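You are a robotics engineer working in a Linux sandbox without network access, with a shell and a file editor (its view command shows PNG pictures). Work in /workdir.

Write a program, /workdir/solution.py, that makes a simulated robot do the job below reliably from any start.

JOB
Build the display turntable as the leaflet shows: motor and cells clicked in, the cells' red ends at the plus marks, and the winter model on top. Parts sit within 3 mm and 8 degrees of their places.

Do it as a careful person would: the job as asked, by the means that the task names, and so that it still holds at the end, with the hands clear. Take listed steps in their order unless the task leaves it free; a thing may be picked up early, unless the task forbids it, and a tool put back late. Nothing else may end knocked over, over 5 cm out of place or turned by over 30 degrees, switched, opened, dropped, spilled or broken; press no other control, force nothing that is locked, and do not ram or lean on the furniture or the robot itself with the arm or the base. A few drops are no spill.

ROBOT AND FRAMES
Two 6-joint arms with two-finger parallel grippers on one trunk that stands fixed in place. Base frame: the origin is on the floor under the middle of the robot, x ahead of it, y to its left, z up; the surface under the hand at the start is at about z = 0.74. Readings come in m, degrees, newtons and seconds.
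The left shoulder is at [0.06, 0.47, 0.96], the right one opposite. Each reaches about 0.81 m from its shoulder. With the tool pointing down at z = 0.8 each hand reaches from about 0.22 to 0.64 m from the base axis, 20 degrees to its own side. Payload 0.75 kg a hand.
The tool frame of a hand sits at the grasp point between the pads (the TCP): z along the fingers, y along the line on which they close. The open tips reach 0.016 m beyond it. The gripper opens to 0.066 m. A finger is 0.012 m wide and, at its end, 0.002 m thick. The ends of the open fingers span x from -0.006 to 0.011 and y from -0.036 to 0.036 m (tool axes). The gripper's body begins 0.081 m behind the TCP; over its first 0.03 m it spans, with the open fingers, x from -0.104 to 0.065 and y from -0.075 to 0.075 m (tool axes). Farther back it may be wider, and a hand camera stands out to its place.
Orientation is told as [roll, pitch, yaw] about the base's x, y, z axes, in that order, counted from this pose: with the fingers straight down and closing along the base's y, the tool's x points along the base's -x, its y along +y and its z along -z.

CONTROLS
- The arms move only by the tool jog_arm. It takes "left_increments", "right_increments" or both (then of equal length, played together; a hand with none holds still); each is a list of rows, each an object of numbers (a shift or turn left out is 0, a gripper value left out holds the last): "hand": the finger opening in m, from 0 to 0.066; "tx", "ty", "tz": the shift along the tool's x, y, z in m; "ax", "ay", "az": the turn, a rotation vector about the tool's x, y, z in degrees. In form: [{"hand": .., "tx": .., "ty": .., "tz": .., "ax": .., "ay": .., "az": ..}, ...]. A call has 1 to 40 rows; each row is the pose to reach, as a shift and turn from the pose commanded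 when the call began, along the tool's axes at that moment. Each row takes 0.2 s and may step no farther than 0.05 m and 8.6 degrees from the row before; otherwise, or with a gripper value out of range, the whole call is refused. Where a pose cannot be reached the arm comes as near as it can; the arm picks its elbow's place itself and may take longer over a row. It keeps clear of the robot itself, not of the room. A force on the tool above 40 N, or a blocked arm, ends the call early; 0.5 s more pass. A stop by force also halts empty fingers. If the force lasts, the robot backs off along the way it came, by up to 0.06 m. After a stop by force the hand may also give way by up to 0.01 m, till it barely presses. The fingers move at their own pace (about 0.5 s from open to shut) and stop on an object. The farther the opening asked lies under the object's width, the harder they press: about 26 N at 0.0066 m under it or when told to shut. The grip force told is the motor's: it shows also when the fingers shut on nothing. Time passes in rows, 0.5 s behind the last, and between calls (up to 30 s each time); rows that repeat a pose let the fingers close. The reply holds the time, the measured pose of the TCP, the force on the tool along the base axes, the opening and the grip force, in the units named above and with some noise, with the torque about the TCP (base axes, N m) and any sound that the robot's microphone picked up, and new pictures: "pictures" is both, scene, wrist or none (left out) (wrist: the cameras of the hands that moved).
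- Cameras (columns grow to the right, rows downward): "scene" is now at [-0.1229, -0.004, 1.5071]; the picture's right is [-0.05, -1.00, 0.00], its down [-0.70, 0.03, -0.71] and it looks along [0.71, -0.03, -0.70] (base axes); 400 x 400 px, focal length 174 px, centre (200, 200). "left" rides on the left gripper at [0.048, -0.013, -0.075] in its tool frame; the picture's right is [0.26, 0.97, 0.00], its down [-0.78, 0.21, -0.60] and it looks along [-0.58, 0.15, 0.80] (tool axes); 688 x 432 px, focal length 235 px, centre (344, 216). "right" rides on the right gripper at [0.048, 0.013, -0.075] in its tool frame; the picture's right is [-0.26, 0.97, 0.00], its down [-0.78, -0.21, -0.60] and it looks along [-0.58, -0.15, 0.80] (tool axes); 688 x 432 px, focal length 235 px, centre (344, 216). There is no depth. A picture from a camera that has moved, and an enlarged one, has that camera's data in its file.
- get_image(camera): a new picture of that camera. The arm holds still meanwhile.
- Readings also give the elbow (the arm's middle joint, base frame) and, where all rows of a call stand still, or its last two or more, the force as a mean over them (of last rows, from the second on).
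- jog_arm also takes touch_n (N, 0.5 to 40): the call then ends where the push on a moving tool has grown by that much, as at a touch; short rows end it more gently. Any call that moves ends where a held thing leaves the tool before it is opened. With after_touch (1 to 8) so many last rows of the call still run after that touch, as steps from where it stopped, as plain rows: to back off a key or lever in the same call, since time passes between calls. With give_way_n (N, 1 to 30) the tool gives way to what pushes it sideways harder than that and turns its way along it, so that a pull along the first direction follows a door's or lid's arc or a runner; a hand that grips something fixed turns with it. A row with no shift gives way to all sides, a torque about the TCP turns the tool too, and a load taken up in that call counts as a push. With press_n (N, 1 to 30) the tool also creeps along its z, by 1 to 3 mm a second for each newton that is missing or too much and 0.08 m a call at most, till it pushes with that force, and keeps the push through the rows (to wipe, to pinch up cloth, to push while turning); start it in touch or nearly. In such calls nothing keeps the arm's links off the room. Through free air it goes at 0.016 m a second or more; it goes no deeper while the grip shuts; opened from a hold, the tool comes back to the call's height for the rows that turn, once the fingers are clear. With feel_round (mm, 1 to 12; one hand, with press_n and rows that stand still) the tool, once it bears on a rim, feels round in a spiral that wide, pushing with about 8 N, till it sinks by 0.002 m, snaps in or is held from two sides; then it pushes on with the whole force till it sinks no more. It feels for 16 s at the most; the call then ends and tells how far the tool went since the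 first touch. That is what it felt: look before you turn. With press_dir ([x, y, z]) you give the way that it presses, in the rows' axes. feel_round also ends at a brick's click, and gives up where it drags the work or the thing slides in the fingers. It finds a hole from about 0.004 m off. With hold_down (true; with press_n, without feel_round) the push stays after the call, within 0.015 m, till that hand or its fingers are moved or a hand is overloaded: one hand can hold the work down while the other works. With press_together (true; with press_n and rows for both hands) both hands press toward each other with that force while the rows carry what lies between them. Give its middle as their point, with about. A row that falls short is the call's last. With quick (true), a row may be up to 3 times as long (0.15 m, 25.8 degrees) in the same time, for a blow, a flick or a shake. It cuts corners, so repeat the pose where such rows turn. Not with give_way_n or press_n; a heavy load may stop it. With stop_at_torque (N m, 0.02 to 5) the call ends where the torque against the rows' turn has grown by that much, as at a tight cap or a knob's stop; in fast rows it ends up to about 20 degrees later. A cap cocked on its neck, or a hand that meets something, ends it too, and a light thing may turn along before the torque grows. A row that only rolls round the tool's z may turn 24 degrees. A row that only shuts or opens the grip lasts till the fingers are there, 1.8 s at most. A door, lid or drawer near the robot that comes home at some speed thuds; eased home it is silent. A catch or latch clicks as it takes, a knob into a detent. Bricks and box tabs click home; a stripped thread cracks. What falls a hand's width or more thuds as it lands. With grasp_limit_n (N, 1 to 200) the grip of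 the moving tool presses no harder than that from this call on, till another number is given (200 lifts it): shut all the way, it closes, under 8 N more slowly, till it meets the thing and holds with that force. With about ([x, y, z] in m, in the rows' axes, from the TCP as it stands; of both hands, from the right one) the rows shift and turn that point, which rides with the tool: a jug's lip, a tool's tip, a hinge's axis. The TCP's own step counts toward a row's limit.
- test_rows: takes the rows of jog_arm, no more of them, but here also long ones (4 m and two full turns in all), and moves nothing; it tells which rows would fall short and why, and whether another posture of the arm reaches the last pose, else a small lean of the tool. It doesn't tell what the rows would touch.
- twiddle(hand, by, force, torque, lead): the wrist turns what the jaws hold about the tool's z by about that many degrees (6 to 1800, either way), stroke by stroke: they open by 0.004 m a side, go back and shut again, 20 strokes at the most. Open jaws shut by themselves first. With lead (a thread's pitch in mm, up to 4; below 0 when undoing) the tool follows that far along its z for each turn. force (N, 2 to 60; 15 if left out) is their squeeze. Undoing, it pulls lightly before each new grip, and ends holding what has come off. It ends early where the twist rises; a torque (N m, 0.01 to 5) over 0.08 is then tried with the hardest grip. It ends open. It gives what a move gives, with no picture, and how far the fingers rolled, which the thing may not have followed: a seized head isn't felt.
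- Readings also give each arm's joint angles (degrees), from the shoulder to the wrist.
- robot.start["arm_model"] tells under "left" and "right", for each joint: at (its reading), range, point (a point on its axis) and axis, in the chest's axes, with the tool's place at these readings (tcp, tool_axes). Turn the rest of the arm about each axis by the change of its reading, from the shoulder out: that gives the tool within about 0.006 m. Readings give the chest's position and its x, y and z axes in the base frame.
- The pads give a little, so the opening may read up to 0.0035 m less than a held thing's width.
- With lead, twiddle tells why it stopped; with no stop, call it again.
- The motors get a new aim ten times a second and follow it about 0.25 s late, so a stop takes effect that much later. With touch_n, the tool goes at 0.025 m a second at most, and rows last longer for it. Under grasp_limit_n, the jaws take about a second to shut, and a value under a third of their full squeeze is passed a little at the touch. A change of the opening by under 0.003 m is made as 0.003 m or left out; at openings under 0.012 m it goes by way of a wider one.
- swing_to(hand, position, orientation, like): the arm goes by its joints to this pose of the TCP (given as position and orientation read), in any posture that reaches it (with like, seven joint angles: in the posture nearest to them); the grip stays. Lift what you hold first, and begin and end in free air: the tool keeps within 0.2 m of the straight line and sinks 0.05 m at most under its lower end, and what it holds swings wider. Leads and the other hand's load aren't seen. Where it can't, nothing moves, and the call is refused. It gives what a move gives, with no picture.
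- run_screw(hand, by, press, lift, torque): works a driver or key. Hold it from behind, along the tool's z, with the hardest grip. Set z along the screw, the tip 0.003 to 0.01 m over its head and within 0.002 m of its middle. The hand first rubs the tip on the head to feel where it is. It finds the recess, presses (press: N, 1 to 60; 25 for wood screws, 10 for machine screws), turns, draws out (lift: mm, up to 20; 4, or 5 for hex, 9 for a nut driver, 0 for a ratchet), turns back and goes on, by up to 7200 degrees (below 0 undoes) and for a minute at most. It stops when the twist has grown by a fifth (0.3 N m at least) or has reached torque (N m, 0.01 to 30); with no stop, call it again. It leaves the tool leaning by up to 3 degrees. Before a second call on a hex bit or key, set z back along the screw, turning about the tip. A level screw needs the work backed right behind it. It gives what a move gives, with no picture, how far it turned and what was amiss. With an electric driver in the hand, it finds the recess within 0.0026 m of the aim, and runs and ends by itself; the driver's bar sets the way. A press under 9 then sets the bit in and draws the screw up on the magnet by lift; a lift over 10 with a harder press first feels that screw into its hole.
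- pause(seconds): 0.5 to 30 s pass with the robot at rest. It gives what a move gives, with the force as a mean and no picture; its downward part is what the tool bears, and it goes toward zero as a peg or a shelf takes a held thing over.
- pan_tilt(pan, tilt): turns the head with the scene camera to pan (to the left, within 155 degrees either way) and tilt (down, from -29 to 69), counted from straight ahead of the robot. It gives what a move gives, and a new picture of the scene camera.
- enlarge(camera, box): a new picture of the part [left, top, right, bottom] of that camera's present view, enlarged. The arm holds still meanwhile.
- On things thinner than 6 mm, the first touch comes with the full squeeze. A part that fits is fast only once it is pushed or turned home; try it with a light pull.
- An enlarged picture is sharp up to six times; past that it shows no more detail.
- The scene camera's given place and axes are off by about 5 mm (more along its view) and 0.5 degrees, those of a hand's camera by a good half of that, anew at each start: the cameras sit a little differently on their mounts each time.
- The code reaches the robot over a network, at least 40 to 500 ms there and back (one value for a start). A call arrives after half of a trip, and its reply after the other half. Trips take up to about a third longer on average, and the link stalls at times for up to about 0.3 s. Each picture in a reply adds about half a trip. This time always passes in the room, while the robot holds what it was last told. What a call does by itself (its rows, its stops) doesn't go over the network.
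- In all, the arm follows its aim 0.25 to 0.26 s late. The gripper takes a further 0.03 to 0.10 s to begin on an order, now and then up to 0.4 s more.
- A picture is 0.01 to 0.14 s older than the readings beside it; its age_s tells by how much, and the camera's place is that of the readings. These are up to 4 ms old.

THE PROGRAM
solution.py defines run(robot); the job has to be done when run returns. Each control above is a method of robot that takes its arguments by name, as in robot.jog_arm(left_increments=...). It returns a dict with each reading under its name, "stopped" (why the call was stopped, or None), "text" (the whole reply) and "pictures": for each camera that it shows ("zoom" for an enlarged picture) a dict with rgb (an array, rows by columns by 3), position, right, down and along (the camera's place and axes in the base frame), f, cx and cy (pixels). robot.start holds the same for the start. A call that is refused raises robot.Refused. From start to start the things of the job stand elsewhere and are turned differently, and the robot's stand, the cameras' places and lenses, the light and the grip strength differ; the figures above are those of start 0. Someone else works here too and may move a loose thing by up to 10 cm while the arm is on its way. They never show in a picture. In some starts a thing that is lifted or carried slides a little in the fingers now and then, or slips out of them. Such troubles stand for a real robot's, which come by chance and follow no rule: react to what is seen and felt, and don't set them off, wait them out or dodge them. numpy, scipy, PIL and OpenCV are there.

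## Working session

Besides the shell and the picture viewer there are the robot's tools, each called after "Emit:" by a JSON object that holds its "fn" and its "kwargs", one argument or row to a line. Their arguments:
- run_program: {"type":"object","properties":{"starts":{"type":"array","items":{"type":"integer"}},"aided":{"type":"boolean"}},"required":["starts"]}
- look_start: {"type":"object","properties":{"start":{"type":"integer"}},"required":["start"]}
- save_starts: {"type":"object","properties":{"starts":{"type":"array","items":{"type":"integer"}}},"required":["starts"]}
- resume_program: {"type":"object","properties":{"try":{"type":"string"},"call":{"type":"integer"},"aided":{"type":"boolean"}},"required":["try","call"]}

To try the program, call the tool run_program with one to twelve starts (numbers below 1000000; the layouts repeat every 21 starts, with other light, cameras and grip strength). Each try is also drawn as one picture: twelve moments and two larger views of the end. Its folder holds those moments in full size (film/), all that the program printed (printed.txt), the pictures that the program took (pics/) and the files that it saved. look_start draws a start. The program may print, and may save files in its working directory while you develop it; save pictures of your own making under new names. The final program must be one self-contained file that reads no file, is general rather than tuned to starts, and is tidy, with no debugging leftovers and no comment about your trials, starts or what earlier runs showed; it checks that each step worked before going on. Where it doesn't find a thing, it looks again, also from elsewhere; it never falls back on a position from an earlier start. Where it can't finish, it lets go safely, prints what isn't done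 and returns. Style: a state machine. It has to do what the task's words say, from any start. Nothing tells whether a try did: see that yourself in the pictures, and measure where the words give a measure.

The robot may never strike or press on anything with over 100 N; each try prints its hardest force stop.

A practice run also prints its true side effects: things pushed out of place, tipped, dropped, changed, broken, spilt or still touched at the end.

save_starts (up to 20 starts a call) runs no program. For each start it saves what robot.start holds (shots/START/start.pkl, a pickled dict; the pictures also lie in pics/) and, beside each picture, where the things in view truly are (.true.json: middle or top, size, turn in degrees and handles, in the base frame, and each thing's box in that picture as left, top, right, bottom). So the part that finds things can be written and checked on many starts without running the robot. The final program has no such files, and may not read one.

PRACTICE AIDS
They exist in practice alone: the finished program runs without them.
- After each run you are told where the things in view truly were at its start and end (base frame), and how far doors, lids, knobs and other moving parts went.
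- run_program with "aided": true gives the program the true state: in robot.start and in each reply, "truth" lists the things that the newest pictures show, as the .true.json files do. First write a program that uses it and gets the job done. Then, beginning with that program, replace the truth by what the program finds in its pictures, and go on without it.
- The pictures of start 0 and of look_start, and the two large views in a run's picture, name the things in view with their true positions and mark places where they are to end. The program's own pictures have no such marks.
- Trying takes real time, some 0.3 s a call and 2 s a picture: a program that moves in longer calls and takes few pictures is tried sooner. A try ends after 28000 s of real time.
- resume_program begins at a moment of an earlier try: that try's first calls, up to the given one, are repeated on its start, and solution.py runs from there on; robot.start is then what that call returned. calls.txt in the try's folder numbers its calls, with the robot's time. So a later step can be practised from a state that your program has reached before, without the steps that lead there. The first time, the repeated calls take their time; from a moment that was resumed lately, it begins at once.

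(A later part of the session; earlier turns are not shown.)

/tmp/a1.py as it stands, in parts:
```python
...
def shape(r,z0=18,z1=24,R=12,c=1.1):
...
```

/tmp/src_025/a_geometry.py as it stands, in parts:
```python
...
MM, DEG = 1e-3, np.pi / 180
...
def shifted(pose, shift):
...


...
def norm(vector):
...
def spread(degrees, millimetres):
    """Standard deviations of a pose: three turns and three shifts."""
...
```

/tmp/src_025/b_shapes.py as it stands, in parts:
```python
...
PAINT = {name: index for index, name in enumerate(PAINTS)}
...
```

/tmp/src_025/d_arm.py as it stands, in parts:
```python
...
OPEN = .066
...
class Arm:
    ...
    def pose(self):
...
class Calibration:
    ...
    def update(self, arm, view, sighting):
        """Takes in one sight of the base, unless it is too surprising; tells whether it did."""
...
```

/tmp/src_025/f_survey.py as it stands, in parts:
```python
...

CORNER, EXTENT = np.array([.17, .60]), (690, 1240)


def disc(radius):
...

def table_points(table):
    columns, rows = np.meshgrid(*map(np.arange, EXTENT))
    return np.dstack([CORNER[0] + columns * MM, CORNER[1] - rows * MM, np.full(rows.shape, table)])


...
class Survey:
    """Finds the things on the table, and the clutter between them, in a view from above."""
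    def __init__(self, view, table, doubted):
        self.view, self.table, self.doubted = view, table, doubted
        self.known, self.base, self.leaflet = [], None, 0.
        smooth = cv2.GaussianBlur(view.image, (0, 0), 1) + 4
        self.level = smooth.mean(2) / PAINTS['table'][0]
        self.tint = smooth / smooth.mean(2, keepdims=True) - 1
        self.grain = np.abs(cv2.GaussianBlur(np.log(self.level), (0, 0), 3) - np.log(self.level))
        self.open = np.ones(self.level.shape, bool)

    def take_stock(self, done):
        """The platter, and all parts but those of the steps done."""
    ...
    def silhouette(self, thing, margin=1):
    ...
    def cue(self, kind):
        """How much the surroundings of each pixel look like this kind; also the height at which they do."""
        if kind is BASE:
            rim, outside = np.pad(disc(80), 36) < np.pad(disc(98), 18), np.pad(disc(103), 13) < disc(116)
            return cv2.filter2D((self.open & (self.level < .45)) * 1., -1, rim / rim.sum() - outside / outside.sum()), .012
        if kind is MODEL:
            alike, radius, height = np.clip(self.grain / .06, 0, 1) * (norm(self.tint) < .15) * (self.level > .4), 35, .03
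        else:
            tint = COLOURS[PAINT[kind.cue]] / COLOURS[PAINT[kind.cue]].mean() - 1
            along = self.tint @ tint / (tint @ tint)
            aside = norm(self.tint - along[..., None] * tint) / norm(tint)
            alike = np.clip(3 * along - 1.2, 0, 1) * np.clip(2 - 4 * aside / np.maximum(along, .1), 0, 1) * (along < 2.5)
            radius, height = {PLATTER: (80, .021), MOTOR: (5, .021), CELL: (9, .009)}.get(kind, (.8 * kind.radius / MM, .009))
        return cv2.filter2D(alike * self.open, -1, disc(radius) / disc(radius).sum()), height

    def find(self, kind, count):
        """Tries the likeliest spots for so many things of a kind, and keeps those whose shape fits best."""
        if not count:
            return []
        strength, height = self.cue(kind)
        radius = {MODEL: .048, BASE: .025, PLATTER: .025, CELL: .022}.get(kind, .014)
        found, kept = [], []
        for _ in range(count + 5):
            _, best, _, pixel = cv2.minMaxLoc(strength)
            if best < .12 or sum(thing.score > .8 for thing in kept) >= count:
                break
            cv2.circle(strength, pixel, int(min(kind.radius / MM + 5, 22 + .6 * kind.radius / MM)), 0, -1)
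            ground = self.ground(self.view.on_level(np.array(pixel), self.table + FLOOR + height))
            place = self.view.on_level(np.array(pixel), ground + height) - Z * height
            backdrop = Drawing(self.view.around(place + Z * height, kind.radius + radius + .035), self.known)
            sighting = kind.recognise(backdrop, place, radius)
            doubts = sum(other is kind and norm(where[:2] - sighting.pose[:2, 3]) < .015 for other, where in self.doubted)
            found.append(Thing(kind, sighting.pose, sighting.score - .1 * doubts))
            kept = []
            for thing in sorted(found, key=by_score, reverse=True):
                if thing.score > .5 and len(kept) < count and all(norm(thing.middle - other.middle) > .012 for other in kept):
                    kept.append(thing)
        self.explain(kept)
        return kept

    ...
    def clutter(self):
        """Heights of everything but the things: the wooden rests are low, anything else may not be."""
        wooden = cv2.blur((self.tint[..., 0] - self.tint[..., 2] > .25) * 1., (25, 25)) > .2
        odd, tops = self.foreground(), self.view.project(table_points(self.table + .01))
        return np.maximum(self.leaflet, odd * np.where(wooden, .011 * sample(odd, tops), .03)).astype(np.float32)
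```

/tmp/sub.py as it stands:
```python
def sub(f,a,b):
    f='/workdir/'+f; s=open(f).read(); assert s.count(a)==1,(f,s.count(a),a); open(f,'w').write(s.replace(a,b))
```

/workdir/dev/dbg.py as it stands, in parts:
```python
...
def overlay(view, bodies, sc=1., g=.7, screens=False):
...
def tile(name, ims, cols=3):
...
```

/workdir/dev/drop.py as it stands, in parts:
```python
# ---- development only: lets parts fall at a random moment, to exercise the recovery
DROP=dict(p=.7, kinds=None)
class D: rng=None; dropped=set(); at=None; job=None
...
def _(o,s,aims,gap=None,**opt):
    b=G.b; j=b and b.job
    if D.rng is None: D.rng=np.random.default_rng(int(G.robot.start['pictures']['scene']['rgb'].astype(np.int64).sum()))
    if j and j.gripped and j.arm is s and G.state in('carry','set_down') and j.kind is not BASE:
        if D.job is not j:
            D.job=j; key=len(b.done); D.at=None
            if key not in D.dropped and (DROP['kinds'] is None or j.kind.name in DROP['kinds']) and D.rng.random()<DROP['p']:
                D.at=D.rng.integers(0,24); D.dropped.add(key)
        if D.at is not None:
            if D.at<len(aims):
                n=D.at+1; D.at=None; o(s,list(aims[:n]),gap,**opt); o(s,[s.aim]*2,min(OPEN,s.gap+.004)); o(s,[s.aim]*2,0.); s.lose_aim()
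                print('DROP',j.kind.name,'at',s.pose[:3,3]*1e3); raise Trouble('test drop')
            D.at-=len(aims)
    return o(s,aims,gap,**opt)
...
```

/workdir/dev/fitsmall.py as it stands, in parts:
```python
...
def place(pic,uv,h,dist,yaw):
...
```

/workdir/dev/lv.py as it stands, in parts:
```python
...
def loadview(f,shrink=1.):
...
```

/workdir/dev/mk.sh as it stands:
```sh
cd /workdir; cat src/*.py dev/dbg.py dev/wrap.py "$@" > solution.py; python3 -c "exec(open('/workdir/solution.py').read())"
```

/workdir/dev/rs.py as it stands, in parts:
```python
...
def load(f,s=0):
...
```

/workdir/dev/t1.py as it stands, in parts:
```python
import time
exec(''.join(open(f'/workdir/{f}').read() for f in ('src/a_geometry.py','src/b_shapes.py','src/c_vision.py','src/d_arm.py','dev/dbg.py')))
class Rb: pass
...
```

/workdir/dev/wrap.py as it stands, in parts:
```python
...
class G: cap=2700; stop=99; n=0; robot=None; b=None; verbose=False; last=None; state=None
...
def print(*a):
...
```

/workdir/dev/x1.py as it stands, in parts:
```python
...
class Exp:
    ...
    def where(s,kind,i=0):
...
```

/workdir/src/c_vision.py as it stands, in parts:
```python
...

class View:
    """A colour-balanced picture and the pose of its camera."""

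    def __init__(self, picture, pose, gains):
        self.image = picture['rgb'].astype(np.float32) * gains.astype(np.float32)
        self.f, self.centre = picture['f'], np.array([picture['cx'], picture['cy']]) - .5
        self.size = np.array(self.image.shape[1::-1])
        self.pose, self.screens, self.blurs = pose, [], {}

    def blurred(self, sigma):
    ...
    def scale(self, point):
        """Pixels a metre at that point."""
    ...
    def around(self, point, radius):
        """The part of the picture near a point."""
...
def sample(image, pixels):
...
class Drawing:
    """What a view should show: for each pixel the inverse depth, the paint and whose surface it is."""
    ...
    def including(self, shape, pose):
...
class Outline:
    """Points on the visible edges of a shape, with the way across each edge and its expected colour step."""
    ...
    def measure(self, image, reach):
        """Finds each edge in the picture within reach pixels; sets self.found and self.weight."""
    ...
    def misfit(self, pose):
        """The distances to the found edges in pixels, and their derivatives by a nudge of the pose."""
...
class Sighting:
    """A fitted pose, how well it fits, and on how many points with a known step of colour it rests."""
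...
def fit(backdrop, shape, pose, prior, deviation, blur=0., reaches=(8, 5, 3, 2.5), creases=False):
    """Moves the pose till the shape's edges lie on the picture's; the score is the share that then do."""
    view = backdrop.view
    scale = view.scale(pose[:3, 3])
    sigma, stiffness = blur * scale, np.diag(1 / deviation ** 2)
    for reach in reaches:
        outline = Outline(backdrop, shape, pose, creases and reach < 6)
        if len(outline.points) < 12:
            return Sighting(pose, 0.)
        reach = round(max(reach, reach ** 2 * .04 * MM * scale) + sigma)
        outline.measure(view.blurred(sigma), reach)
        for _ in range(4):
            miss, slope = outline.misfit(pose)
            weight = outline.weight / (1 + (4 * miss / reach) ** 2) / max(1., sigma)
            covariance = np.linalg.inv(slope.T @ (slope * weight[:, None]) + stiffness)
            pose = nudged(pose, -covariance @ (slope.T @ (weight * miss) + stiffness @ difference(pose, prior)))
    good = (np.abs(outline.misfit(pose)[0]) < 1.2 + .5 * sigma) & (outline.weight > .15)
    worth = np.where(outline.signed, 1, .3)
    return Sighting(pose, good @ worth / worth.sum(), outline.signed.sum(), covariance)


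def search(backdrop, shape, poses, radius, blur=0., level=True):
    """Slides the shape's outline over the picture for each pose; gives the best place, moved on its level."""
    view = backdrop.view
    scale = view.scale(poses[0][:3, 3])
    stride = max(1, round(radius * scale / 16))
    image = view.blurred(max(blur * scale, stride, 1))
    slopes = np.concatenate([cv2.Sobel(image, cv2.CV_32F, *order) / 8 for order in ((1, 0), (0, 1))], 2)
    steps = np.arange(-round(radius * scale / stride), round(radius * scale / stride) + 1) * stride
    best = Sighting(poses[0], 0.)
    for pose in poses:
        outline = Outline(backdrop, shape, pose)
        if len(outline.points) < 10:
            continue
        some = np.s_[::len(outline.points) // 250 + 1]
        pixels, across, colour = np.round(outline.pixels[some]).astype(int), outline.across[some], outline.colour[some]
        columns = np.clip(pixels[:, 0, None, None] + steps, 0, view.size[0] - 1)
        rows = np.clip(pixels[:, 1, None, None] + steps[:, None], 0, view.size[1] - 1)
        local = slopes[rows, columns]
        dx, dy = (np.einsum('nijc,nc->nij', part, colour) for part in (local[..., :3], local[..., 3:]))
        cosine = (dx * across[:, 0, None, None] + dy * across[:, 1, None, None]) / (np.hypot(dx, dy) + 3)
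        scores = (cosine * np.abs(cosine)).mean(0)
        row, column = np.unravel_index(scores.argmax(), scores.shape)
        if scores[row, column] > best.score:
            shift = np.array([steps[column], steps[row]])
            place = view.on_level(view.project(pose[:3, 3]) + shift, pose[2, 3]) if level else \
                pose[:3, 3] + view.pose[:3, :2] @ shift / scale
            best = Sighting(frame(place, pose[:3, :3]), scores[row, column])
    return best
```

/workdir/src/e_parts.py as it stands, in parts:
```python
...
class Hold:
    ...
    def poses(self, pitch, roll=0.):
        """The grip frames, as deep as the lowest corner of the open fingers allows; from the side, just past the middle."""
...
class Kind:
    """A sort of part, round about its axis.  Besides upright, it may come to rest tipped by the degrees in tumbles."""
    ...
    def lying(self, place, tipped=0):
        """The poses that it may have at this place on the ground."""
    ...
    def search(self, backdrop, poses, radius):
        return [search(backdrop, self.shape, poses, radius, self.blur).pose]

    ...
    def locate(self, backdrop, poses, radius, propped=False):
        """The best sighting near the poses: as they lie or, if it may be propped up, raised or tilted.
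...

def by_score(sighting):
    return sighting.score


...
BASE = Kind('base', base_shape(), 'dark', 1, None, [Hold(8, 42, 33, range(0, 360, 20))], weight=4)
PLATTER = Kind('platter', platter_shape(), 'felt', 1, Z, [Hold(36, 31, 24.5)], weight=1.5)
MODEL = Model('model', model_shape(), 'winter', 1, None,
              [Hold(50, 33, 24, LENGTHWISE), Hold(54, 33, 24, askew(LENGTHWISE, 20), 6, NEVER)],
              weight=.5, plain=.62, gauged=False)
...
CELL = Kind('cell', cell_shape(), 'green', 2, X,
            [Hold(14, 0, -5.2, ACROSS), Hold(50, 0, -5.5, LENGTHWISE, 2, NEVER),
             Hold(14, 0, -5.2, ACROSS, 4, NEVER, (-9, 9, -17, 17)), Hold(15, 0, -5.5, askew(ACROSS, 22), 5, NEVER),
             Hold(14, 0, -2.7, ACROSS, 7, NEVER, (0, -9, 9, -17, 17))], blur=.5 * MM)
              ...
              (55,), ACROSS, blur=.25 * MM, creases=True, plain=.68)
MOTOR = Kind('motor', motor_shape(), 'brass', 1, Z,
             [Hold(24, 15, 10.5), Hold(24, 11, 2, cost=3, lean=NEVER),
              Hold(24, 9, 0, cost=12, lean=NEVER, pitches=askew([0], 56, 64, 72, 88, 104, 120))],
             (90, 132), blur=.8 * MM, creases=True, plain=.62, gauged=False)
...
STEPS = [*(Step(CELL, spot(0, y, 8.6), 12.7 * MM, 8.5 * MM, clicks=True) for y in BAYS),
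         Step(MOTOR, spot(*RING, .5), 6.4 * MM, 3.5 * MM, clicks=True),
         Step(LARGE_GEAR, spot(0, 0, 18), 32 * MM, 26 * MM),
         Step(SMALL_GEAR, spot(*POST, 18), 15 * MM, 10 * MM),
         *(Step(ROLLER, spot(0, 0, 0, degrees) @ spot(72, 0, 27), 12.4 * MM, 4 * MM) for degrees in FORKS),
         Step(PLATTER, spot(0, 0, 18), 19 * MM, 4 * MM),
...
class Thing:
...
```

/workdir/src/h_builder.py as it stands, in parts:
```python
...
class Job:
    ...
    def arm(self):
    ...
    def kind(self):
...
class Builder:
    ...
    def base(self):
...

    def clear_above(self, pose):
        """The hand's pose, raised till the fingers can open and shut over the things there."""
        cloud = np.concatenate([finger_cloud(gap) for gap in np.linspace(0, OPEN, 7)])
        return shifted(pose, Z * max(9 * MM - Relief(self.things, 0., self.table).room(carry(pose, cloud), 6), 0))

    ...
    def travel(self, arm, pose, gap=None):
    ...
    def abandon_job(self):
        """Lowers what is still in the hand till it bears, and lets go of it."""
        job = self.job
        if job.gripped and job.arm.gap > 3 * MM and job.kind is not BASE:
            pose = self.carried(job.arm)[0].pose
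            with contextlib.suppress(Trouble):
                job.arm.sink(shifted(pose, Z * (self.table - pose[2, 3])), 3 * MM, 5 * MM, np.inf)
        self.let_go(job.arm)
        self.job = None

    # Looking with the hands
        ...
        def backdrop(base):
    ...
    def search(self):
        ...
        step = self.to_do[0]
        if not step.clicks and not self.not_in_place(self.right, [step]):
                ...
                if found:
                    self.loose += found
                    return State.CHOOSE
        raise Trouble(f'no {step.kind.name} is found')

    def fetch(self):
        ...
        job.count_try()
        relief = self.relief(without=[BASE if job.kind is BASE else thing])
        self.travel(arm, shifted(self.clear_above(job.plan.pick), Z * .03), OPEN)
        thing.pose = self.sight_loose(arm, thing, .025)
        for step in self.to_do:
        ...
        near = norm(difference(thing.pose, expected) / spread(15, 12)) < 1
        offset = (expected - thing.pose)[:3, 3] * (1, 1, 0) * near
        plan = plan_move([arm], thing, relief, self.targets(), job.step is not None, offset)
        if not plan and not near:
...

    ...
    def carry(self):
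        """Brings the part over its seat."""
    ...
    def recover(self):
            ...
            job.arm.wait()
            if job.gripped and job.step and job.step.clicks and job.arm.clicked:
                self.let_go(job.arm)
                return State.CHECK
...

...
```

View /tmp/m.png

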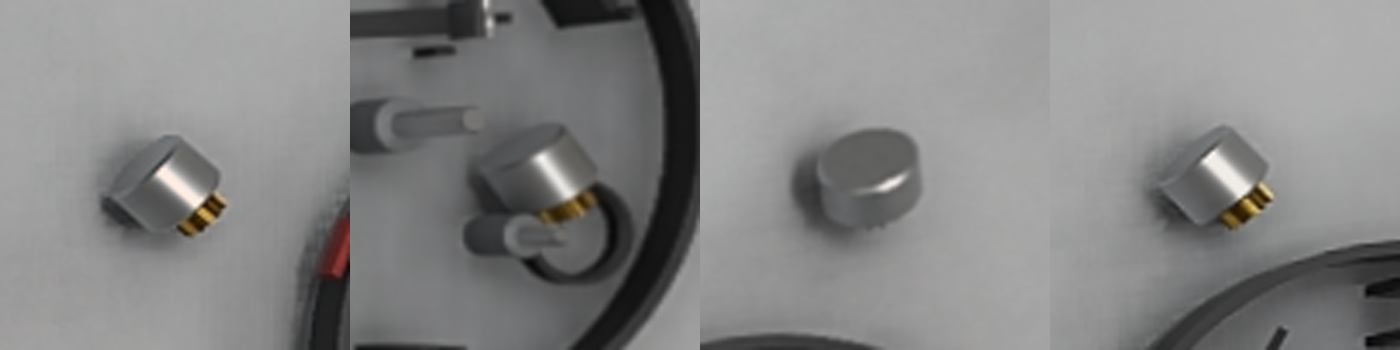

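```bash
cd /workdir; cat > /tmp/e2.py <<'E'
exec(open('/tmp/sub.py').read())
P='src/e_parts.py'; H='src/h_builder.py'; V='src/c_vision.py'; S='src/f_survey.py'
sub(V,'def search(backdrop, shape, poses, radius, blur=0., level=True):','def search(backdrop, shape, poses, radius, blur=0., creases=False, level=True):')
sub(V,'        outline = Outline(backdrop, shape, pose)\n','        outline = Outline(backdrop, shape, pose, creases)\n')
sub(V,'        scores = (cosine * np.abs(cosine)).mean(0)\n','        scores = (cosine * np.where(outline.signed[some, None, None], np.abs(cosine), cosine / 2)).mean(0)\n')
sub(P,'return [search(backdrop, self.shape, poses, radius, self.blur).pose]','return [search(backdrop, self.shape, poses, radius, self.blur, self.creases and poses[0][2, 2] < .9).pose]')
sub(S,'''        self.open = np.ones(self.level.shape, bool)
''','''        self.warm = self.tint[..., 0] - self.tint[..., 2] > .25
        self.open = np.ones(self.level.shape, bool)
''')
sub(S,"wooden = cv2.blur((self.tint[..., 0] - self.tint[..., 2] > .25) * 1., (25, 25)) > .2","wooden = cv2.blur(self.warm * 1., (25, 25)) > .2")
sub(S,'''        return cv2.filter2D(alike * self.open, -1, disc(radius) / disc(radius).sum()), height
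''','''        strength = averaged(alike * self.open, radius)
        if kind is MOTOR:  # A fallen one may hide its pinion, and the wooden rests have the pinion's colour.
            outside = ~self.silhouette(self.base, 15) if self.base else True
            grey = averaged(np.clip(self.grain / .06, 0, 1) * self.open * outside, 14)
            strength = np.maximum(strength, grey / 2) * (1 - averaged(self.warm * 1., 20)) ** 3
        return strength, height
''')
sub(S,'''def table_points(table):''','''def averaged(image, radius):
    return cv2.filter2D(image, -1, disc(radius) / disc(radius).sum())


def table_points(table):''')
sub(S,"radius = {MODEL: .048, BASE: .025, PLATTER: .025, CELL: .022}.get(kind, .014)","radius = {MODEL: .048, BASE: .025, PLATTER: .025, CELL: .022, MOTOR: .02}.get(kind, .014)")
sub(S,'''            found.append(Thing(kind, sighting.pose, sighting.score - .1 * doubts))
''','''            wood = max(self.warm[self.silhouette(Thing(kind, sighting.pose))].mean() - .3, 0) if kind is MOTOR else 0
            found.append(Thing(kind, sighting.pose, sighting.score - .1 * doubts - wood))
''')
sub(S,"odd * np.where(wooden, .011 * sample(odd, tops), .03)","odd * np.where(wooden, .011 * sample(odd, tops), UNKNOWN)")
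sub(S,"CORNER, EXTENT = np.array([.17, .60]), (690, 1240)\n","CORNER, EXTENT = np.array([.17, .60]), (690, 1240)\nUNKNOWN = .03  # The height that is assumed for an unknown thing.\n")
sub(H,'''    def clear_above(self, pose):''','''    def explain_clutter(self, thing):
        """An unknown thing where the hands have now found a part was that part."""
        there = norm(table_points(self.table) - thing.middle) < thing.kind.radius + .035
        self.clutter = self.clutter * ~(there & np.isclose(self.clutter, UNKNOWN))

    def clear_above(self, pose):''')
sub(H,'''                    self.loose += found
''','''                    self.loose += found
                    self.explain_clutter(found[0])
''')
sub(H,'''        relief = self.relief(without=[BASE if job.kind is BASE else thing])
        self.travel(arm, shifted(self.clear_above(job.plan.pick), Z * .03), OPEN)
''','''        self.travel(arm, shifted(self.clear_above(job.plan.pick), Z * .03), OPEN)
''')
sub(H,'''        offset = (expected - thing.pose)[:3, 3] * (1, 1, 0) * near
''','''        if not near:
            self.explain_clutter(thing)
        offset = (expected - thing.pose)[:3, 3] * (1, 1, 0) * near
        relief = self.relief(without=[BASE if job.kind is BASE else thing])
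''')
sub(H,'''        self.job = None
        if not self.to_do:''','''        self.job, self.left.clicked, self.right.clicked = None, False, False
        if not self.to_do:''')
sub(H,"            if job.gripped and job.step and job.step.clicks and job.arm.clicked:\n","            if job.step and job.step.clicks and job.arm.clicked:\n")
E
python3 /tmp/e2.py; cat > dev/t11.py <<'E'
exec(open('/workdir/dev/lv.py').read())
for f in sys.argv[1:]:
    v,_=loadview(f); n=int(f.split('/')[-1].split('_')[1]); L=pickle.load(open(f.rsplit('/',1)[0]+'/log.pkl','rb'))
    T=[t for _,_,r in L[max(n-12,0):n] for t in r.get('truth') or [] if t['name']=='small motor'][-1:]
    t0=time.time(); sv=Survey(v,.7405,[]); th=sv.take_stock(STEPS[:2] if '025_' in f and n>100 else [])
    print(f.split('/')[-2],n,'%.0fs'%(time.time()-t0),[(t['centre'],t['tilt']) for t in T],[('%.2f'%t.score,(t.middle*1e3).round(),np.degrees(np.arccos(t.pose[2,2])).round()) for t in th if t.kind is MOTOR])
E
python3 dev/t11.py runs/026_start303/v*_{159,211}_survey.pkl runs/026_start305/v*_{111,130}_survey.pkl runs/026_start306/v*_106_survey.pkl runs/025_start114/v*_405_survey.pkl runs/025_start307/v*_267_survey.pkl $(ls runs/025_start301/v*survey.pkl | tail -1) $(ls runs/025_start308/v*survey.pkl | tail -1) runs/02[34]*/v001*survey.pkl 2>&1 | sed 's/np.float64//; s/array//' 
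```

```text
026_start303 159 8s [([0.27, 0.079, 0.752], 90)] []
026_start303 211 8s [([0.27, 0.079, 0.752], 90)] []
026_start305 111 9s [([0.39, 0.018, 0.76], 90)] []
026_start305 130 9s [([0.39, 0.018, 0.76], 90)] []
026_start306 106 9s [([0.37, 0.171, 0.752], 132)] []
025_start114 405 7s [([0.276, 0.145, 0.752], 90)] []
025_start307 267 5s [([0.457, 0.134, 0.752], 90)] [('0.88', ([460., 136., 753.]), (90.0))]
025_start301 722 8s [([0.295, -0.02, 0.76], 90)] []
025_start308 1038 6s [([0.525, 0.144, 0.752], 132)] []
023_start10 13 6s [([0.315, 0.095, 0.752], 0)] [('0.84', ([311.,  88., 753.]), (0.0))]
023_start13 13 8s [([0.451, 0.111, 0.752], 0)] [('0.79', ([445., 113., 752.]), (0.0))]
023_start14 13 5s [([0.545, 0.171, 0.752], 0)] [('0.87', ([542., 187., 753.]), (0.0))]
023_start15 13 9s [([0.394, 0.089, 0.752], 0)] [('0.75', ([402.,  99., 752.]), (0.0))]
023_start16 13 17s [([0.38, 0.063, 0.752], 0)] [('0.70', ([380.,  55., 752.]), (0.0))]
023_start17 13 5s [([0.499, 0.165, 0.752], 0)] [('0.90', ([492., 161., 752.]), (0.0))]
023_start18 13 17s [([0.332, 0.143, 0.752], 0)] [('0.71', ([329., 146., 752.]), (0.0))]
023_start19 13 10s [([0.552, 0.186, 0.752], 0)] [('0.78', ([552., 176., 752.]), (0.0))]
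023_start2 13 8s [([0.499, 0.133, 0.752], 0)] [('0.79', ([495., 132., 752.]), (0.0))]
023_start3 13 8s [([0.379, 0.131, 0.752], 0)] [('0.76', ([375., 123., 752.]), (0.0))]
023_start5 13 9s [([0.439, 0.122, 0.752], 0)] [('0.78', ([450., 119., 752.]), (0.0))]
023_start6 12 12s [([0.543, 0.139, 0.752], 0)] [('0.82', ([549., 131., 752.]), (0.0))]
024_start105 13 8s [([0.377, 0.027, 0.752], 0)] [('0.78', ([377.,  26., 752.]), (0.0))]
024_start106 13 8s [([0.46, 0.066, 0.752], 0)] [('0.79', ([477.,  70., 752.]), (0.0))]
024_start109 13 5s [([0.433, 0.154, 0.752], 0)] [('0.81', ([435., 149., 752.]), (0.0))]
024_start112 12 5s [([0.58, 0.157, 0.752], 0)] [('0.82', ([562., 159., 752.]), (0.0))]
024_start113 12 8s [([0.472, 0.109, 0.752], 0)] [('0.76', ([475., 111., 752.]), (0.0))]
024_start114 13 8s [([0.332, 0.001, 0.752], 0)] [('0.63', ([336.,   2., 752.]), (0.0))]
024_start116 12 5s [([0.493, 0.179, 0.752], 0)] [('0.85', ([503., 178., 752.]), (0.0))]
024_start117 13 11s [([0.409, 0.145, 0.752], 0)] [('0.71', ([401., 156., 752.]), (0.0))]
024_start213 12 8s [([0.379, 0.131, 0.752], 0)] [('0.74', ([374., 134., 752.]), (0.0))]
024_start216 13 14s [([0.543, 0.139, 0.752], 0)] [('0.69', ([540., 142., 752.]), (0.0))]
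024_start223 13 5s [([0.451, 0.111, 0.752], 0)] [('0.81', ([454.,  99., 752.]), (0.0))]
024_start229 13 7s [([0.552, 0.186, 0.752], 0)] [('0.79', ([552., 193., 752.]), (0.0))]
```

```bash
cd /workdir; cat > /tmp/a3.py <<'E'
exec(open('/workdir/dev/lv.py').read())
ims=[]
for f,xy,g in (('026_start303/v*_211_survey.pkl',(.27,.079),0),('026_start305/v*_111_survey.pkl',(.39,.018),8),('026_start306/v*_106_survey.pkl',(.37,.171),0),('025_start114/v*_405_survey.pkl',(.276,.145),0),('025_start308/v*_1038_survey.pkl',(.525,.144),0)):
    v,_=loadview(glob.glob('runs/'+f)[0]); sv=Survey(v,.7405,[]); 
    log=[]; orec=MOTOR.recognise
    def rec(bd,place,r,*a):
        s=orec(bd,place,r,*a); log.append('%s %.2f/%d'%((place[:2]*1e3).round(),s.score,np.degrees(np.arccos(s.pose[2,2])))); return s
    MOTOR.recognise=rec; sv.take_stock([]); del MOTOR.recognise
    print(f,log)
    p=v.around(np.r_[xy,.752],.05); bd=Drawing(p,[sv.base.body])
    for t in (90,132):
        s=MOTOR.locate(bd,MOTOR.lying(np.r_[xy,.7405+g*MM],t),.012); print('   ',t,'%.2f'%s.score,s.count); ims.append(overlay(p,[(MOTOR.shape,s.pose)],3,1))
tile('/tmp/m.png',ims[::2]+ims[1::2],5)
E
python3 /tmp/a3.py
```

```text
026_start303/v*_211_survey.pkl ['[ 213. -622.] 0.00/0', '[ 202. -531.] 0.20/89', '[ 202. -514.] 0.12/0', '[268.  73.] 0.38/0', '[ 203. -497.] 0.21/89', '[ 202. -565.] 0.23/89']
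    90 0.00 0
    132 0.00 0
026_start305/v*_111_survey.pkl ['[ 830. -622.] 0.00/0', '[ 223. -622.] 0.00/0', '[ 338. -622.] 0.00/0', '[ 243. -622.] 0.00/0', '[ 322. -621.] 0.00/0', '[ 356. -622.] 0.00/0']
    90 0.00 0
    132 0.60 0
026_start306/v*_106_survey.pkl ['[ 208. -621.] 0.00/0', '[ 542. -621.] 0.00/0', '[ 619. -621.] 0.00/0', '[ 560. -621.] 0.00/0', '[ 525. -621.] 0.00/0', '[ 602. -621.] 0.00/0']
    90 0.00 0
    132 0.00 0
025_start114/v*_405_survey.pkl ['[ 203. -498.] 0.08/0', '[ 202. -532.] 0.18/89', '[ 202. -554.] 0.20/89', '[ 203. -515.] 0.22/89', '[ 202. -572.] 0.22/89', '[271. 143.] 0.37/0']
    90 0.00 0
    132 0.00 0
025_start308/v*_1038_survey.pkl ['[ 828. -621.] 0.00/0', '[ 224. -621.] 0.00/0', '[ 347. -621.] 0.00/0', '[ 365. -621.] 0.00/0', '[ 297. -621.] 0.00/0', '[ 314. -621.] 0.00/0']
    90 0.00 0
    132 0.91 0
```

View /tmp/m.png

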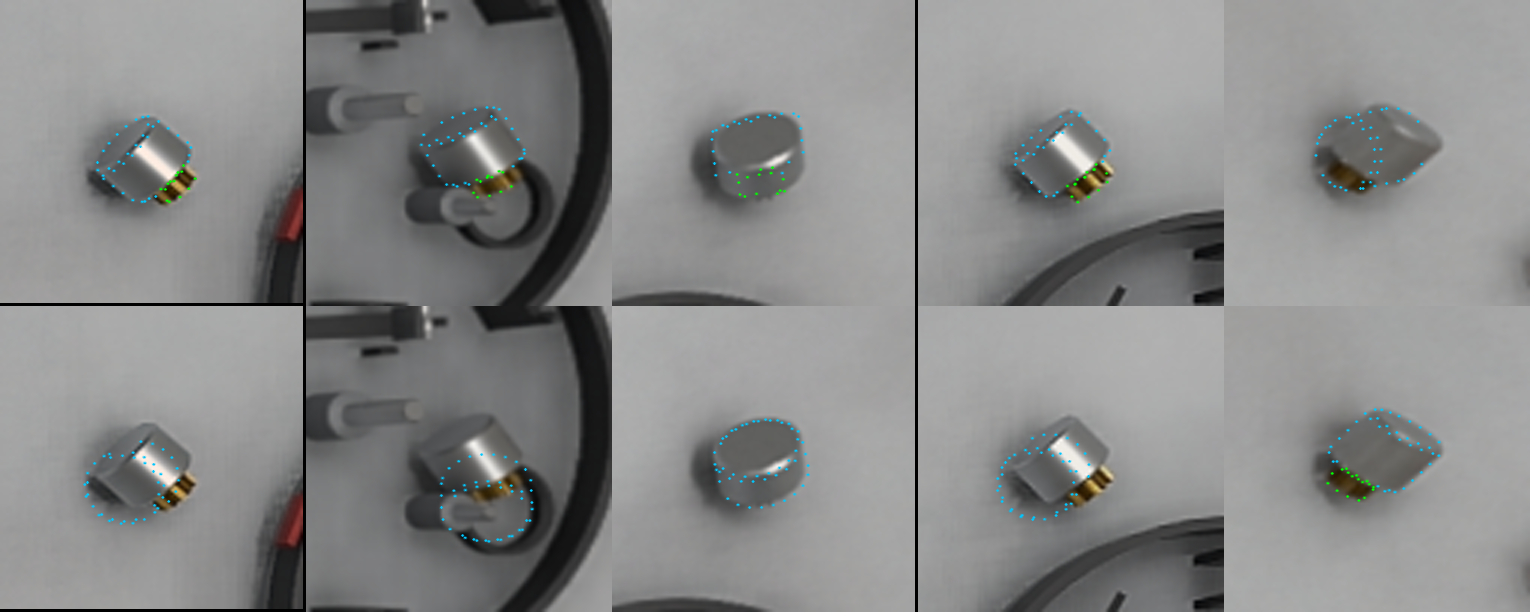

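```bash
cd /workdir; cat > /tmp/e3.py <<'E'
exec(open('/tmp/sub.py').read())
P='src/e_parts.py'; H='src/h_builder.py'; V='src/c_vision.py'; S='src/f_survey.py'
sub(V,'''        if len(outline.points) < 12:
            return Sighting(pose, 0.)
''','''        if len(outline.points) < 12:
            if creases and reach >= 6:
                continue
            return Sighting(pose, 0.)
''')
sub(S,'''            outside = ~self.silhouette(self.base, 15) if self.base else True
            grey = averaged(np.clip(self.grain / .06, 0, 1) * self.open * outside, 14)
            strength = np.maximum(strength, grey / 2) * (1 - averaged(self.warm * 1., 20)) ** 3
''','''            grainy = np.clip(self.grain / .06, 0, 1) * self.open
            lone = averaged(grainy, 14) - 5 * averaged(grainy, 34, 24)
            strength = np.maximum(strength, lone / 2) * (1 - averaged(self.warm * 1., 20)) ** 3
''')
sub(S,'''def averaged(image, radius):
    return cv2.filter2D(image, -1, disc(radius) / disc(radius).sum())
''','''def averaged(image, radius, inner=0):
    """The mean over a disc or a ring round each pixel."""
    ring = disc(radius) > (np.pad(disc(inner), radius - inner) if inner else 0)
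    return cv2.filter2D(image, -1, ring / ring.sum())
''')
sub(S,'''            rim, outside = np.pad(disc(80), 36) < np.pad(disc(98), 18), np.pad(disc(103), 13) < disc(116)
            return cv2.filter2D((self.open & (self.level < .45)) * 1., -1, rim / rim.sum() - outside / outside.sum()), .012
''','''            dark = (self.open & (self.level < .45)) * 1.
            return averaged(dark, 98, 80) - averaged(dark, 116, 103), .012
''')
E
python3 /tmp/e3.py; python3 dev/t11.py runs/026_start303/v*_{159,211}_survey.pkl runs/026_start305/v*_{111,130}_survey.pkl runs/026_start306/v*_106_survey.pkl runs/025_start114/v*_405_survey.pkl runs/025_start307/v*_267_survey.pkl $(ls runs/025_start301/v*survey.pkl | tail -1) $(ls runs/025_start308/v*survey.pkl | tail -1) runs/023_start1[68]/v001*survey.pkl runs/024_start{114,117,216}/v001*survey.pkl 2>&1 | sed 's/np.float64//; s/array//' 
```

```text
026_start303 159 4s [([0.27, 0.079, 0.752], 90)] [('0.92', ([269.,  75., 753.]), (90.0))]
026_start303 211 5s [([0.27, 0.079, 0.752], 90)] [('0.91', ([269.,  75., 753.]), (90.0))]
026_start305 111 7s [([0.39, 0.018, 0.76], 90)] [('0.72', ([388.,  11., 761.]), (132.0))]
026_start305 130 7s [([0.39, 0.018, 0.76], 90)] [('0.68', ([391.,   9., 761.]), (132.0))]
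026_start306 106 7s [([0.37, 0.171, 0.752], 132)] [('0.86', ([367., 169., 753.]), (132.0))]
025_start114 405 4s [([0.276, 0.145, 0.752], 90)] [('0.88', ([274., 144., 753.]), (90.0))]
025_start307 267 5s [([0.457, 0.134, 0.752], 90)] [('0.88', ([460., 136., 753.]), (90.0))]
025_start301 722 4s [([0.295, -0.02, 0.76], 90)] []
025_start308 1038 5s [([0.525, 0.144, 0.752], 132)] [('0.89', ([523., 145., 753.]), (132.0))]
023_start16 13 13s [([0.38, 0.063, 0.752], 0)] [('0.70', ([380.,  55., 752.]), (0.0))]
023_start18 13 13s [([0.332, 0.143, 0.752], 0)] [('0.71', ([329., 146., 752.]), (0.0))]
024_start114 13 5s [([0.332, 0.001, 0.752], 0)] [('0.63', ([336.,   2., 752.]), (0.0))]
024_start117 13 7s [([0.409, 0.145, 0.752], 0)] [('0.71', ([401., 156., 752.]), (0.0))]
024_start216 13 12s [([0.543, 0.139, 0.752], 0)] [('0.69', ([540., 142., 752.]), (0.0))]
```

```bash
cd /workdir; cat > /tmp/a4.py <<'E'
exec(open('/workdir/dev/lv.py').read())
fs=sorted(glob.glob('/workdir/runs/02[34]*/v*_loosemotor.pkl'))[int(sys.argv[1])::2]
out=[]
for f in fs:
    v,b=loadview(f); p=b[0]; bd=Drawing(v,[]); pl=p[:3,3]
    out.append('%.2f/%s'%(MOTOR.locate(bd,MOTOR.lying(pl),.02).score,','.join('%.2f'%MOTOR.locate(bd,MOTOR.lying(pl,t),.02).score for t in (90,132))))
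print(' '.join(out))
E
python3 /tmp/a4.py 0 > /tmp/o0 & python3 /tmp/a4.py 1 > /tmp/o1; wait; cat /tmp/o0 /tmp/o1
```

```text
0.61/0.55,0.33 0.65/0.39,0.43 0.49/0.43,0.57 0.59/0.41,0.59 0.55/0.31,0.39 0.51/0.29,0.33 0.66/0.43,0.39 0.58/0.43,0.45 0.60/0.48,0.48 0.52/0.33,0.49 0.70/0.45,0.46 0.55/0.44,0.41 0.68/0.42,0.43 0.47/0.44,0.35 0.59/0.40,0.40 0.52/0.47,0.40 0.51/0.41,0.51 0.57/0.37,0.47 0.55/0.39,0.48 0.67/0.42,0.57 0.53/0.39,0.40 0.52/0.38,0.66 0.54/0.46,0.66 0.49/0.42,0.59 0.69/0.34,0.38 0.72/0.44,0.46 0.57/0.42,0.37 0.74/0.46,0.50 0.66/0.32,0.40 0.50/0.42,0.36 0.00/0.00,0.10 0.61/0.37,0.42 0.60/0.36,0.37 0.59/0.37,0.36 0.64/0.41,0.46 0.77/0.36,0.49
0.51/0.41,0.47 0.57/0.37,0.39 0.51/0.40,0.34 0.66/0.42,0.49 0.61/0.41,0.43 0.56/0.42,0.39 0.56/0.49,0.57 0.55/0.40,0.29 0.62/0.44,0.39 0.61/0.37,0.45 0.46/0.32,0.34 0.58/0.32,0.40 0.65/0.37,0.52 0.48/0.44,0.25 0.60/0.47,0.44 0.69/0.38,0.52 0.57/0.42,0.46 0.62/0.45,0.35 0.62/0.30,0.52 0.00/0.00,0.14 0.64/0.30,0.38 0.65/0.33,0.41 0.60/0.37,0.50 0.62/0.28,0.39 0.66/0.41,0.32 0.66/0.44,0.41 0.56/0.37,0.45 0.57/0.42,0.31 0.67/0.42,0.47 0.57/0.37,0.39 0.48/0.43,0.54 0.66/0.34,0.39 0.64/0.43,0.41 0.51/0.37,0.52 0.70/0.47,0.44
```

```bash
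cd /workdir; cat > /tmp/e4.py <<'E'
exec(open('/tmp/sub.py').read())
P='src/e_parts.py'; H='src/h_builder.py'; V='src/c_vision.py'; S='src/f_survey.py'
sub(V,'''class View:''','''def warm(colours):
    """Whether colours are red, orange, yellow or brown."""
    return colours[..., 0] - colours[..., 2] > .25 * (colours.mean(-1) + 4)


class View:''')
sub(S,'''        self.warm = self.tint[..., 0] - self.tint[..., 2] > .25
''','''        self.warm = warm(smooth) * 1.
''')
sub(S,"cv2.blur(self.warm * 1., (25, 25))","cv2.blur(self.warm, (25, 25))")
sub(S,"averaged(self.warm * 1., 20)","averaged(self.warm, 20)")
sub(S,'''            wood = max(self.warm[self.silhouette(Thing(kind, sighting.pose))].mean() - .3, 0) if kind is MOTOR else 0
            found.append(Thing(kind, sighting.pose, sighting.score - .1 * doubts - wood))
''','''            found.append(Thing(kind, sighting.pose, sighting.score - .1 * doubts))
''')
sub(P,'''def by_score(sighting):''','''class Motor(Kind):
    def locate(self, backdrop, poses, radius, propped=False):
        """Its edges are weak, so the brass also has to be just where it is expected."""
        sighting = super().locate(backdrop, poses, radius, propped)
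        drawing = backdrop.including(self.shape, sighting.pose)
        wrong = (warm(backdrop.view.image) != (drawing.paint == PAINT['brass']))[drawing.owner > 0]
        return replace(sighting, score=sighting.score - 1.5 * max(wrong.sum() / (wrong.size + 1) - .08, 0))


def by_score(sighting):''')
sub(P,"MOTOR = Kind(","MOTOR = Motor(")
E
python3 /tmp/e4.py; python3 /tmp/a4.py 0 > /tmp/o0 & python3 /tmp/a4.py 1 > /tmp/o1; wait; cat /tmp/o0 /tmp/o1;  cat > /tmp/a5.py <<'E'
exec(open('/workdir/dev/lv.py').read())
for f in glob.glob('runs/026_start306/v*_301_loose*')+glob.glob('runs/026_start305/v*_1[34][24]_loose*')+glob.glob('runs/026_start303/v*_215_loose*')+glob.glob('runs/025_start307/v*_285_loose*'):
    v,b=loadview(f); p=b[0]; bd=Drawing(v,[]); pl=np.r_[carry(p,MOTOR.middle)[:2],carry(p,MOTOR.shape.corners)[:,2].min()]
    print(f,'%.2f/%s'%(MOTOR.locate(bd,MOTOR.lying(pl),.02).score,','.join('%.2f'%MOTOR.locate(bd,MOTOR.lying(pl,t),.02).score for t in (90,132))))
E
python3 /tmp/a5.py; python3 dev/t11.py runs/026_start303/v*_159_survey.pkl runs/026_start305/v*_{111,130}_survey.pkl runs/026_start306/v*_106_survey.pkl runs/023_start1[68]/v001*survey.pkl runs/024_start{114,117,216}/v001*survey.pkl 2>&1 | sed 's/np.float64//; s/array//'
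```

```text
0.61/0.55,0.06 0.65/0.39,0.15 0.49/0.43,0.30 0.59/0.41,0.29 0.55/0.31,0.05 0.51/0.29,0.06 0.66/0.43,0.15 0.58/0.43,0.19 0.60/0.48,0.24 0.52/0.33,0.20 0.70/0.45,0.20 0.55/0.44,0.12 0.68/0.42,0.11 0.47/0.44,0.06 0.59/0.40,0.13 0.52/0.47,0.13 0.51/0.41,0.23 0.57/0.37,0.17 0.55/0.39,0.20 0.67/0.42,0.29 0.53/0.39,0.15 0.52/0.38,0.38 0.54/0.46,0.38 0.49/0.42,0.31 0.61/0.34,-0.07 0.70/0.44,0.09 0.57/0.42,0.10 0.74/0.46,0.22 0.66/0.32,0.10 0.50/0.42,0.08 -0.30/0.00,0.10 0.61/0.37,0.10 0.60/0.36,0.06 0.58/0.37,-0.03 0.59/0.41,0.07 0.73/0.36,0.12
0.51/0.41,0.16 0.57/0.37,0.07 0.51/0.40,0.03 0.57/0.42,0.03 0.49/0.41,-0.02 0.56/0.42,0.08 0.56/0.49,0.29 0.55/0.40,-0.02 0.62/0.44,0.09 0.61/0.37,0.12 0.46/0.32,0.06 0.58/0.32,0.09 0.57/0.37,0.11 0.48/0.44,-0.07 0.60/0.47,0.15 0.69/0.38,0.25 0.57/0.42,0.17 0.56/0.45,-0.06 0.62/0.30,0.17 -0.29/-0.18,0.07 0.64/0.30,0.07 0.65/0.33,0.08 0.60/0.37,0.15 0.62/0.28,0.06 0.57/0.41,-0.11 0.55/0.44,-0.03 0.56/0.37,0.11 0.57/0.42,0.06 0.66/0.42,0.10 0.57/0.37,0.09 0.48/0.43,0.27 0.66/0.34,0.11 0.64/0.43,0.12 0.51/0.37,0.20 0.70/0.47,0.12
runs/026_start306/v015_301_loosemotor.pkl -0.24/0.11,0.47
runs/026_start305/v009_144_loosemotor.pkl 0.05/0.63,0.33
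runs/026_start305/v007_132_loosemotor.pkl 0.11/0.71,0.26
runs/026_start303/v013_215_loosemotor.pkl -0.04/0.79,0.47
runs/025_start307/v020_285_loosemotor.pkl 0.44/0.65,-0.04
026_start303 159 5s [([0.27, 0.079, 0.752], 90)] [('0.92', ([269.,  75., 753.]), (90.0))]
026_start305 111 8s [([0.39, 0.018, 0.76], 90)] [('0.57', ([388.,  11., 761.]), (132.0))]
026_start305 130 8s [([0.39, 0.018, 0.76], 90)] [('0.55', ([391.,   9., 761.]), (132.0))]
026_start306 106 7s [([0.37, 0.171, 0.752], 132)] [('0.86', ([367., 169., 753.]), (132.0))]
023_start16 13 11s [([0.38, 0.063, 0.752], 0)] [('0.70', ([380.,  55., 752.]), (0.0))]
023_start18 13 12s [([0.332, 0.143, 0.752], 0)] [('0.71', ([329., 146., 752.]), (0.0))]
024_start114 13 5s [([0.332, 0.001, 0.752], 0)] [('0.59', ([336.,   2., 752.]), (0.0))]
024_start117 13 7s [([0.409, 0.145, 0.752], 0)] [('0.71', ([401., 156., 752.]), (0.0))]
024_start216 13 12s [([0.543, 0.139, 0.752], 0)] [('0.69', ([540., 142., 752.]), (0.0))]
```

```bash
cd /workdir; cat > /tmp/a6.py <<'E'
exec(open('/workdir/dev/lv.py').read())
fs=sorted(glob.glob('/workdir/runs/02[34]*/v*_loosemotor.pkl')); ims=[]
for f in [fs[i] for i in (4,21,26,27,9,58,13,44)]:
    v,b=loadview(f); p=b[0]; v=v.around(carry(p,MOTOR.middle),.022); bd=Drawing(v,[])
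    s=MOTOR.fit(bd,p,spread(.1,[10,10,.05])); o=Outline(bd,MOTOR.shape,s.pose,True); sg=MOTOR.blur*v.scale(p[:3,3]); o.measure(v.blurred(sg),round(2.5+sg)); m=o.misfit(s.pose)[0]
    sc=380/v.size[0]; im=cv2.resize(v.image.clip(0,255).astype(np.uint8),None,fx=sc,fy=sc,interpolation=cv2.INTER_CUBIC)
    for u,mm,w in zip(o.pixels,m,o.weight): cv2.circle(im,tuple(((u+.5)*sc).astype(int)),2,(0,0,255) if w<=.15 else (255,0,0) if abs(mm)>1.2+.5*sg else (0,255,0),-1)
    cv2.putText(im,'%.2f'%s.score,(5,20),0,.6,(0,0,0)); ims.append(im)
tile('/tmp/m.png',ims,4)
E
python3 /tmp/a6.py
```

```text
(no output)
```

View /tmp/m.png

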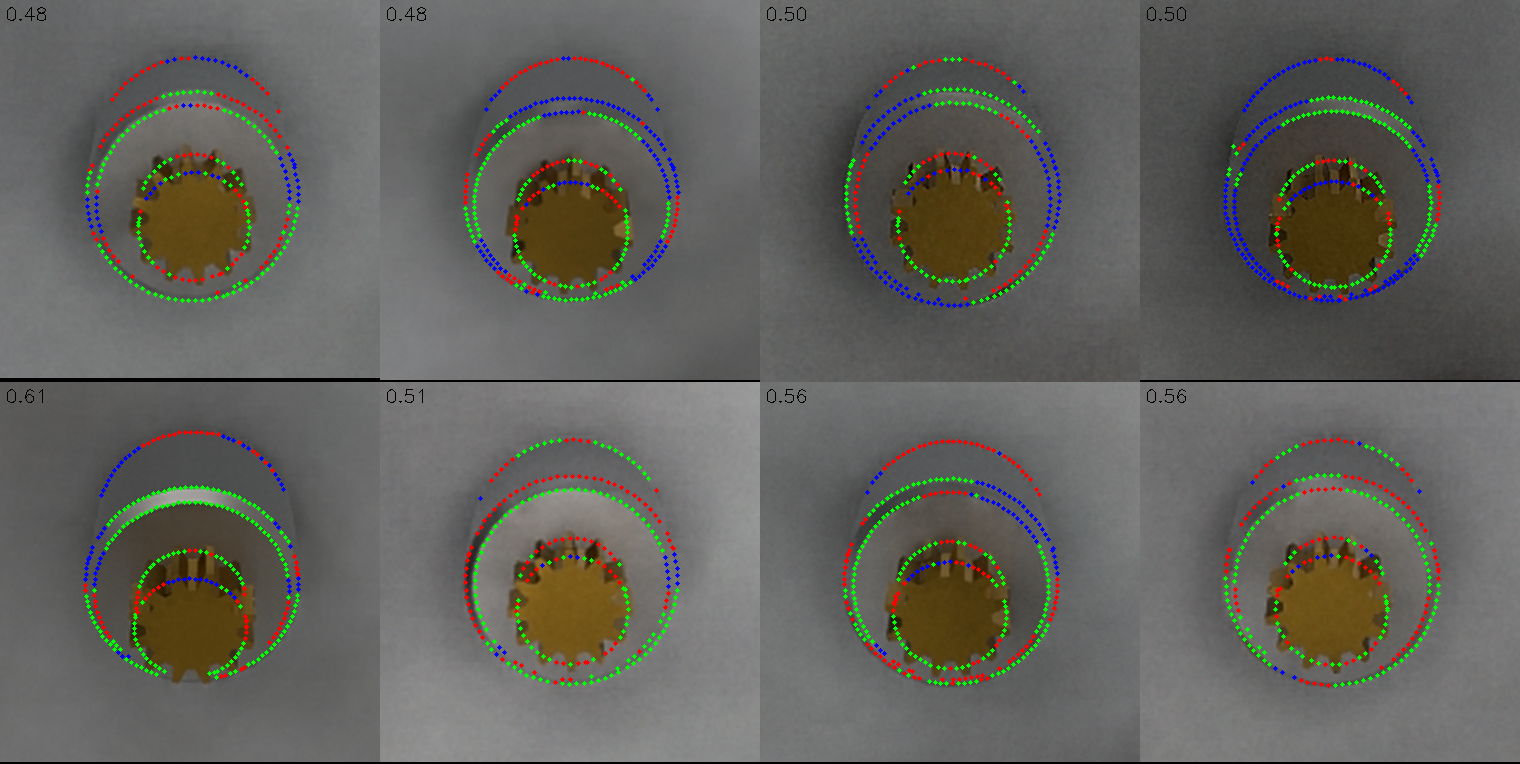

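```bash
cd /workdir; cat > /tmp/e5.py <<'E'
exec(open('/tmp/sub.py').read())
P='src/e_parts.py'
sub(P,'''        wrong = (warm(backdrop.view.image) != (drawing.paint == PAINT['brass']))[drawing.owner > 0]
        return replace(sighting, score=sighting.score - 1.5 * max(wrong.sum() / (wrong.size + 1) - .08, 0))
''','''        seen, expected = warm(backdrop.view.image[drawing.owner > 0]), drawing.paint[drawing.owner > 0] == PAINT['brass']
        wrong, overlap = (seen != expected).sum() / (seen.size + 1), (seen & expected).sum() / ((seen | expected).sum() + 9)
        return replace(sighting, score=sighting.score - 1.5 * max(wrong - .1, 0) + .15 * overlap)
''')
E
python3 /tmp/e5.py; python3 /tmp/a4.py 0 > /tmp/o0 & python3 /tmp/a5.py; wait; cat /tmp/o0; 
cat > dev/mfirst.py <<'E'
STEPS.insert(0, STEPS.pop(2)); G.stop=1; G.cap=1300; DROP.update(p=1,kinds=['motor'])
E
sed -i 's/D.at=D.rng.integers(0,24)/D.at=D.rng.integers(*DROP["at"])/; s/^DROP=dict(p=.7, kinds=None)/DROP=dict(p=.7, kinds=None, at=(0,24))/' dev/drop.py; sh dev/mk.sh dev/drop.py dev/mfirst.py; grep -n 'DROP' runs/026_start30[356]/dev.txt; grep -n 'SET_DOWN\|CARRY' runs/026_start30[356]/dev.txt
```

```text
runs/026_start306/v015_301_loosemotor.pkl -0.21/0.14,0.47
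runs/026_start305/v009_144_loosemotor.pkl 0.13/0.76,0.36
runs/026_start305/v007_132_loosemotor.pkl 0.20/0.85,0.29
runs/026_start303/v013_215_loosemotor.pkl 0.02/0.93,0.47
runs/025_start307/v020_285_loosemotor.pkl 0.56/0.76,-0.01
0.73/0.67,0.09 0.78/0.52,0.18 0.62/0.56,0.33 0.72/0.54,0.32 0.67/0.44,0.08 0.64/0.43,0.09 0.79/0.56,0.18 0.70/0.55,0.22 0.73/0.61,0.27 0.65/0.46,0.23 0.83/0.59,0.23 0.68/0.57,0.15 0.80/0.55,0.14 0.60/0.57,0.09 0.72/0.53,0.16 0.66/0.60,0.16 0.64/0.55,0.26 0.70/0.50,0.20 0.67/0.52,0.23 0.80/0.54,0.32 0.66/0.52,0.18 0.64/0.50,0.41 0.66/0.59,0.41 0.62/0.55,0.34 0.73/0.47,-0.04 0.83/0.58,0.12 0.69/0.56,0.13 0.87/0.59,0.25 0.79/0.45,0.13 0.63/0.55,0.11 -0.27/0.00,0.10 0.73/0.50,0.13 0.72/0.49,0.09 0.70/0.50,-0.00 0.72/0.55,0.10 0.86/0.49,0.15
runs/026_start303/dev.txt:42: 144 DROP motor at [314.59  37.19 786.21]
runs/026_start305/dev.txt:37:  94 DROP motor at [412.24  25.77 807.44]
runs/026_start306/dev.txt:37:  91 DROP motor at [400.23 137.98 807.28]
runs/026_start303/dev.txt:20:  52 SET_DOWN t=99/104
runs/026_start303/dev.txt:27:  79 SET_DOWN t=130/130
runs/026_start303/dev.txt:34: 107 SET_DOWN t=166/160
runs/026_start303/dev.txt:41: 140 SET_DOWN t=208/196
runs/026_start305/dev.txt:36:  90 CARRY t=193/187
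runs/026_start306/dev.txt:36:  87 CARRY t=219/202
```

```bash
cd /workdir; cat > dev/m0.py <<'E'
STEPS.insert(0, STEPS.pop(2)); G.stop=1; G.cap=1000
E
sh dev/mk.sh dev/m0.py; for r in 303:151 305:101 306:97; do sed -n "$((${r#*:}-2)),$((${r#*:}+1))p" runs/026_start${r%:*}/calls.txt | cut -c1-80; done
```

```text
149 218.4 s swing_to
150 222.5 s jog_arm
151 223.6 s pan_tilt
152 223.7 s enlarge
99 205.6 s jog_arm
100 206.4 s jog_arm
101 207.2 s swing_to
102 211.6 s jog_arm
95 231.7 s jog_arm
96 232.8 s jog_arm
97 233.9 s swing_to
98 237.9 s jog_arm
```

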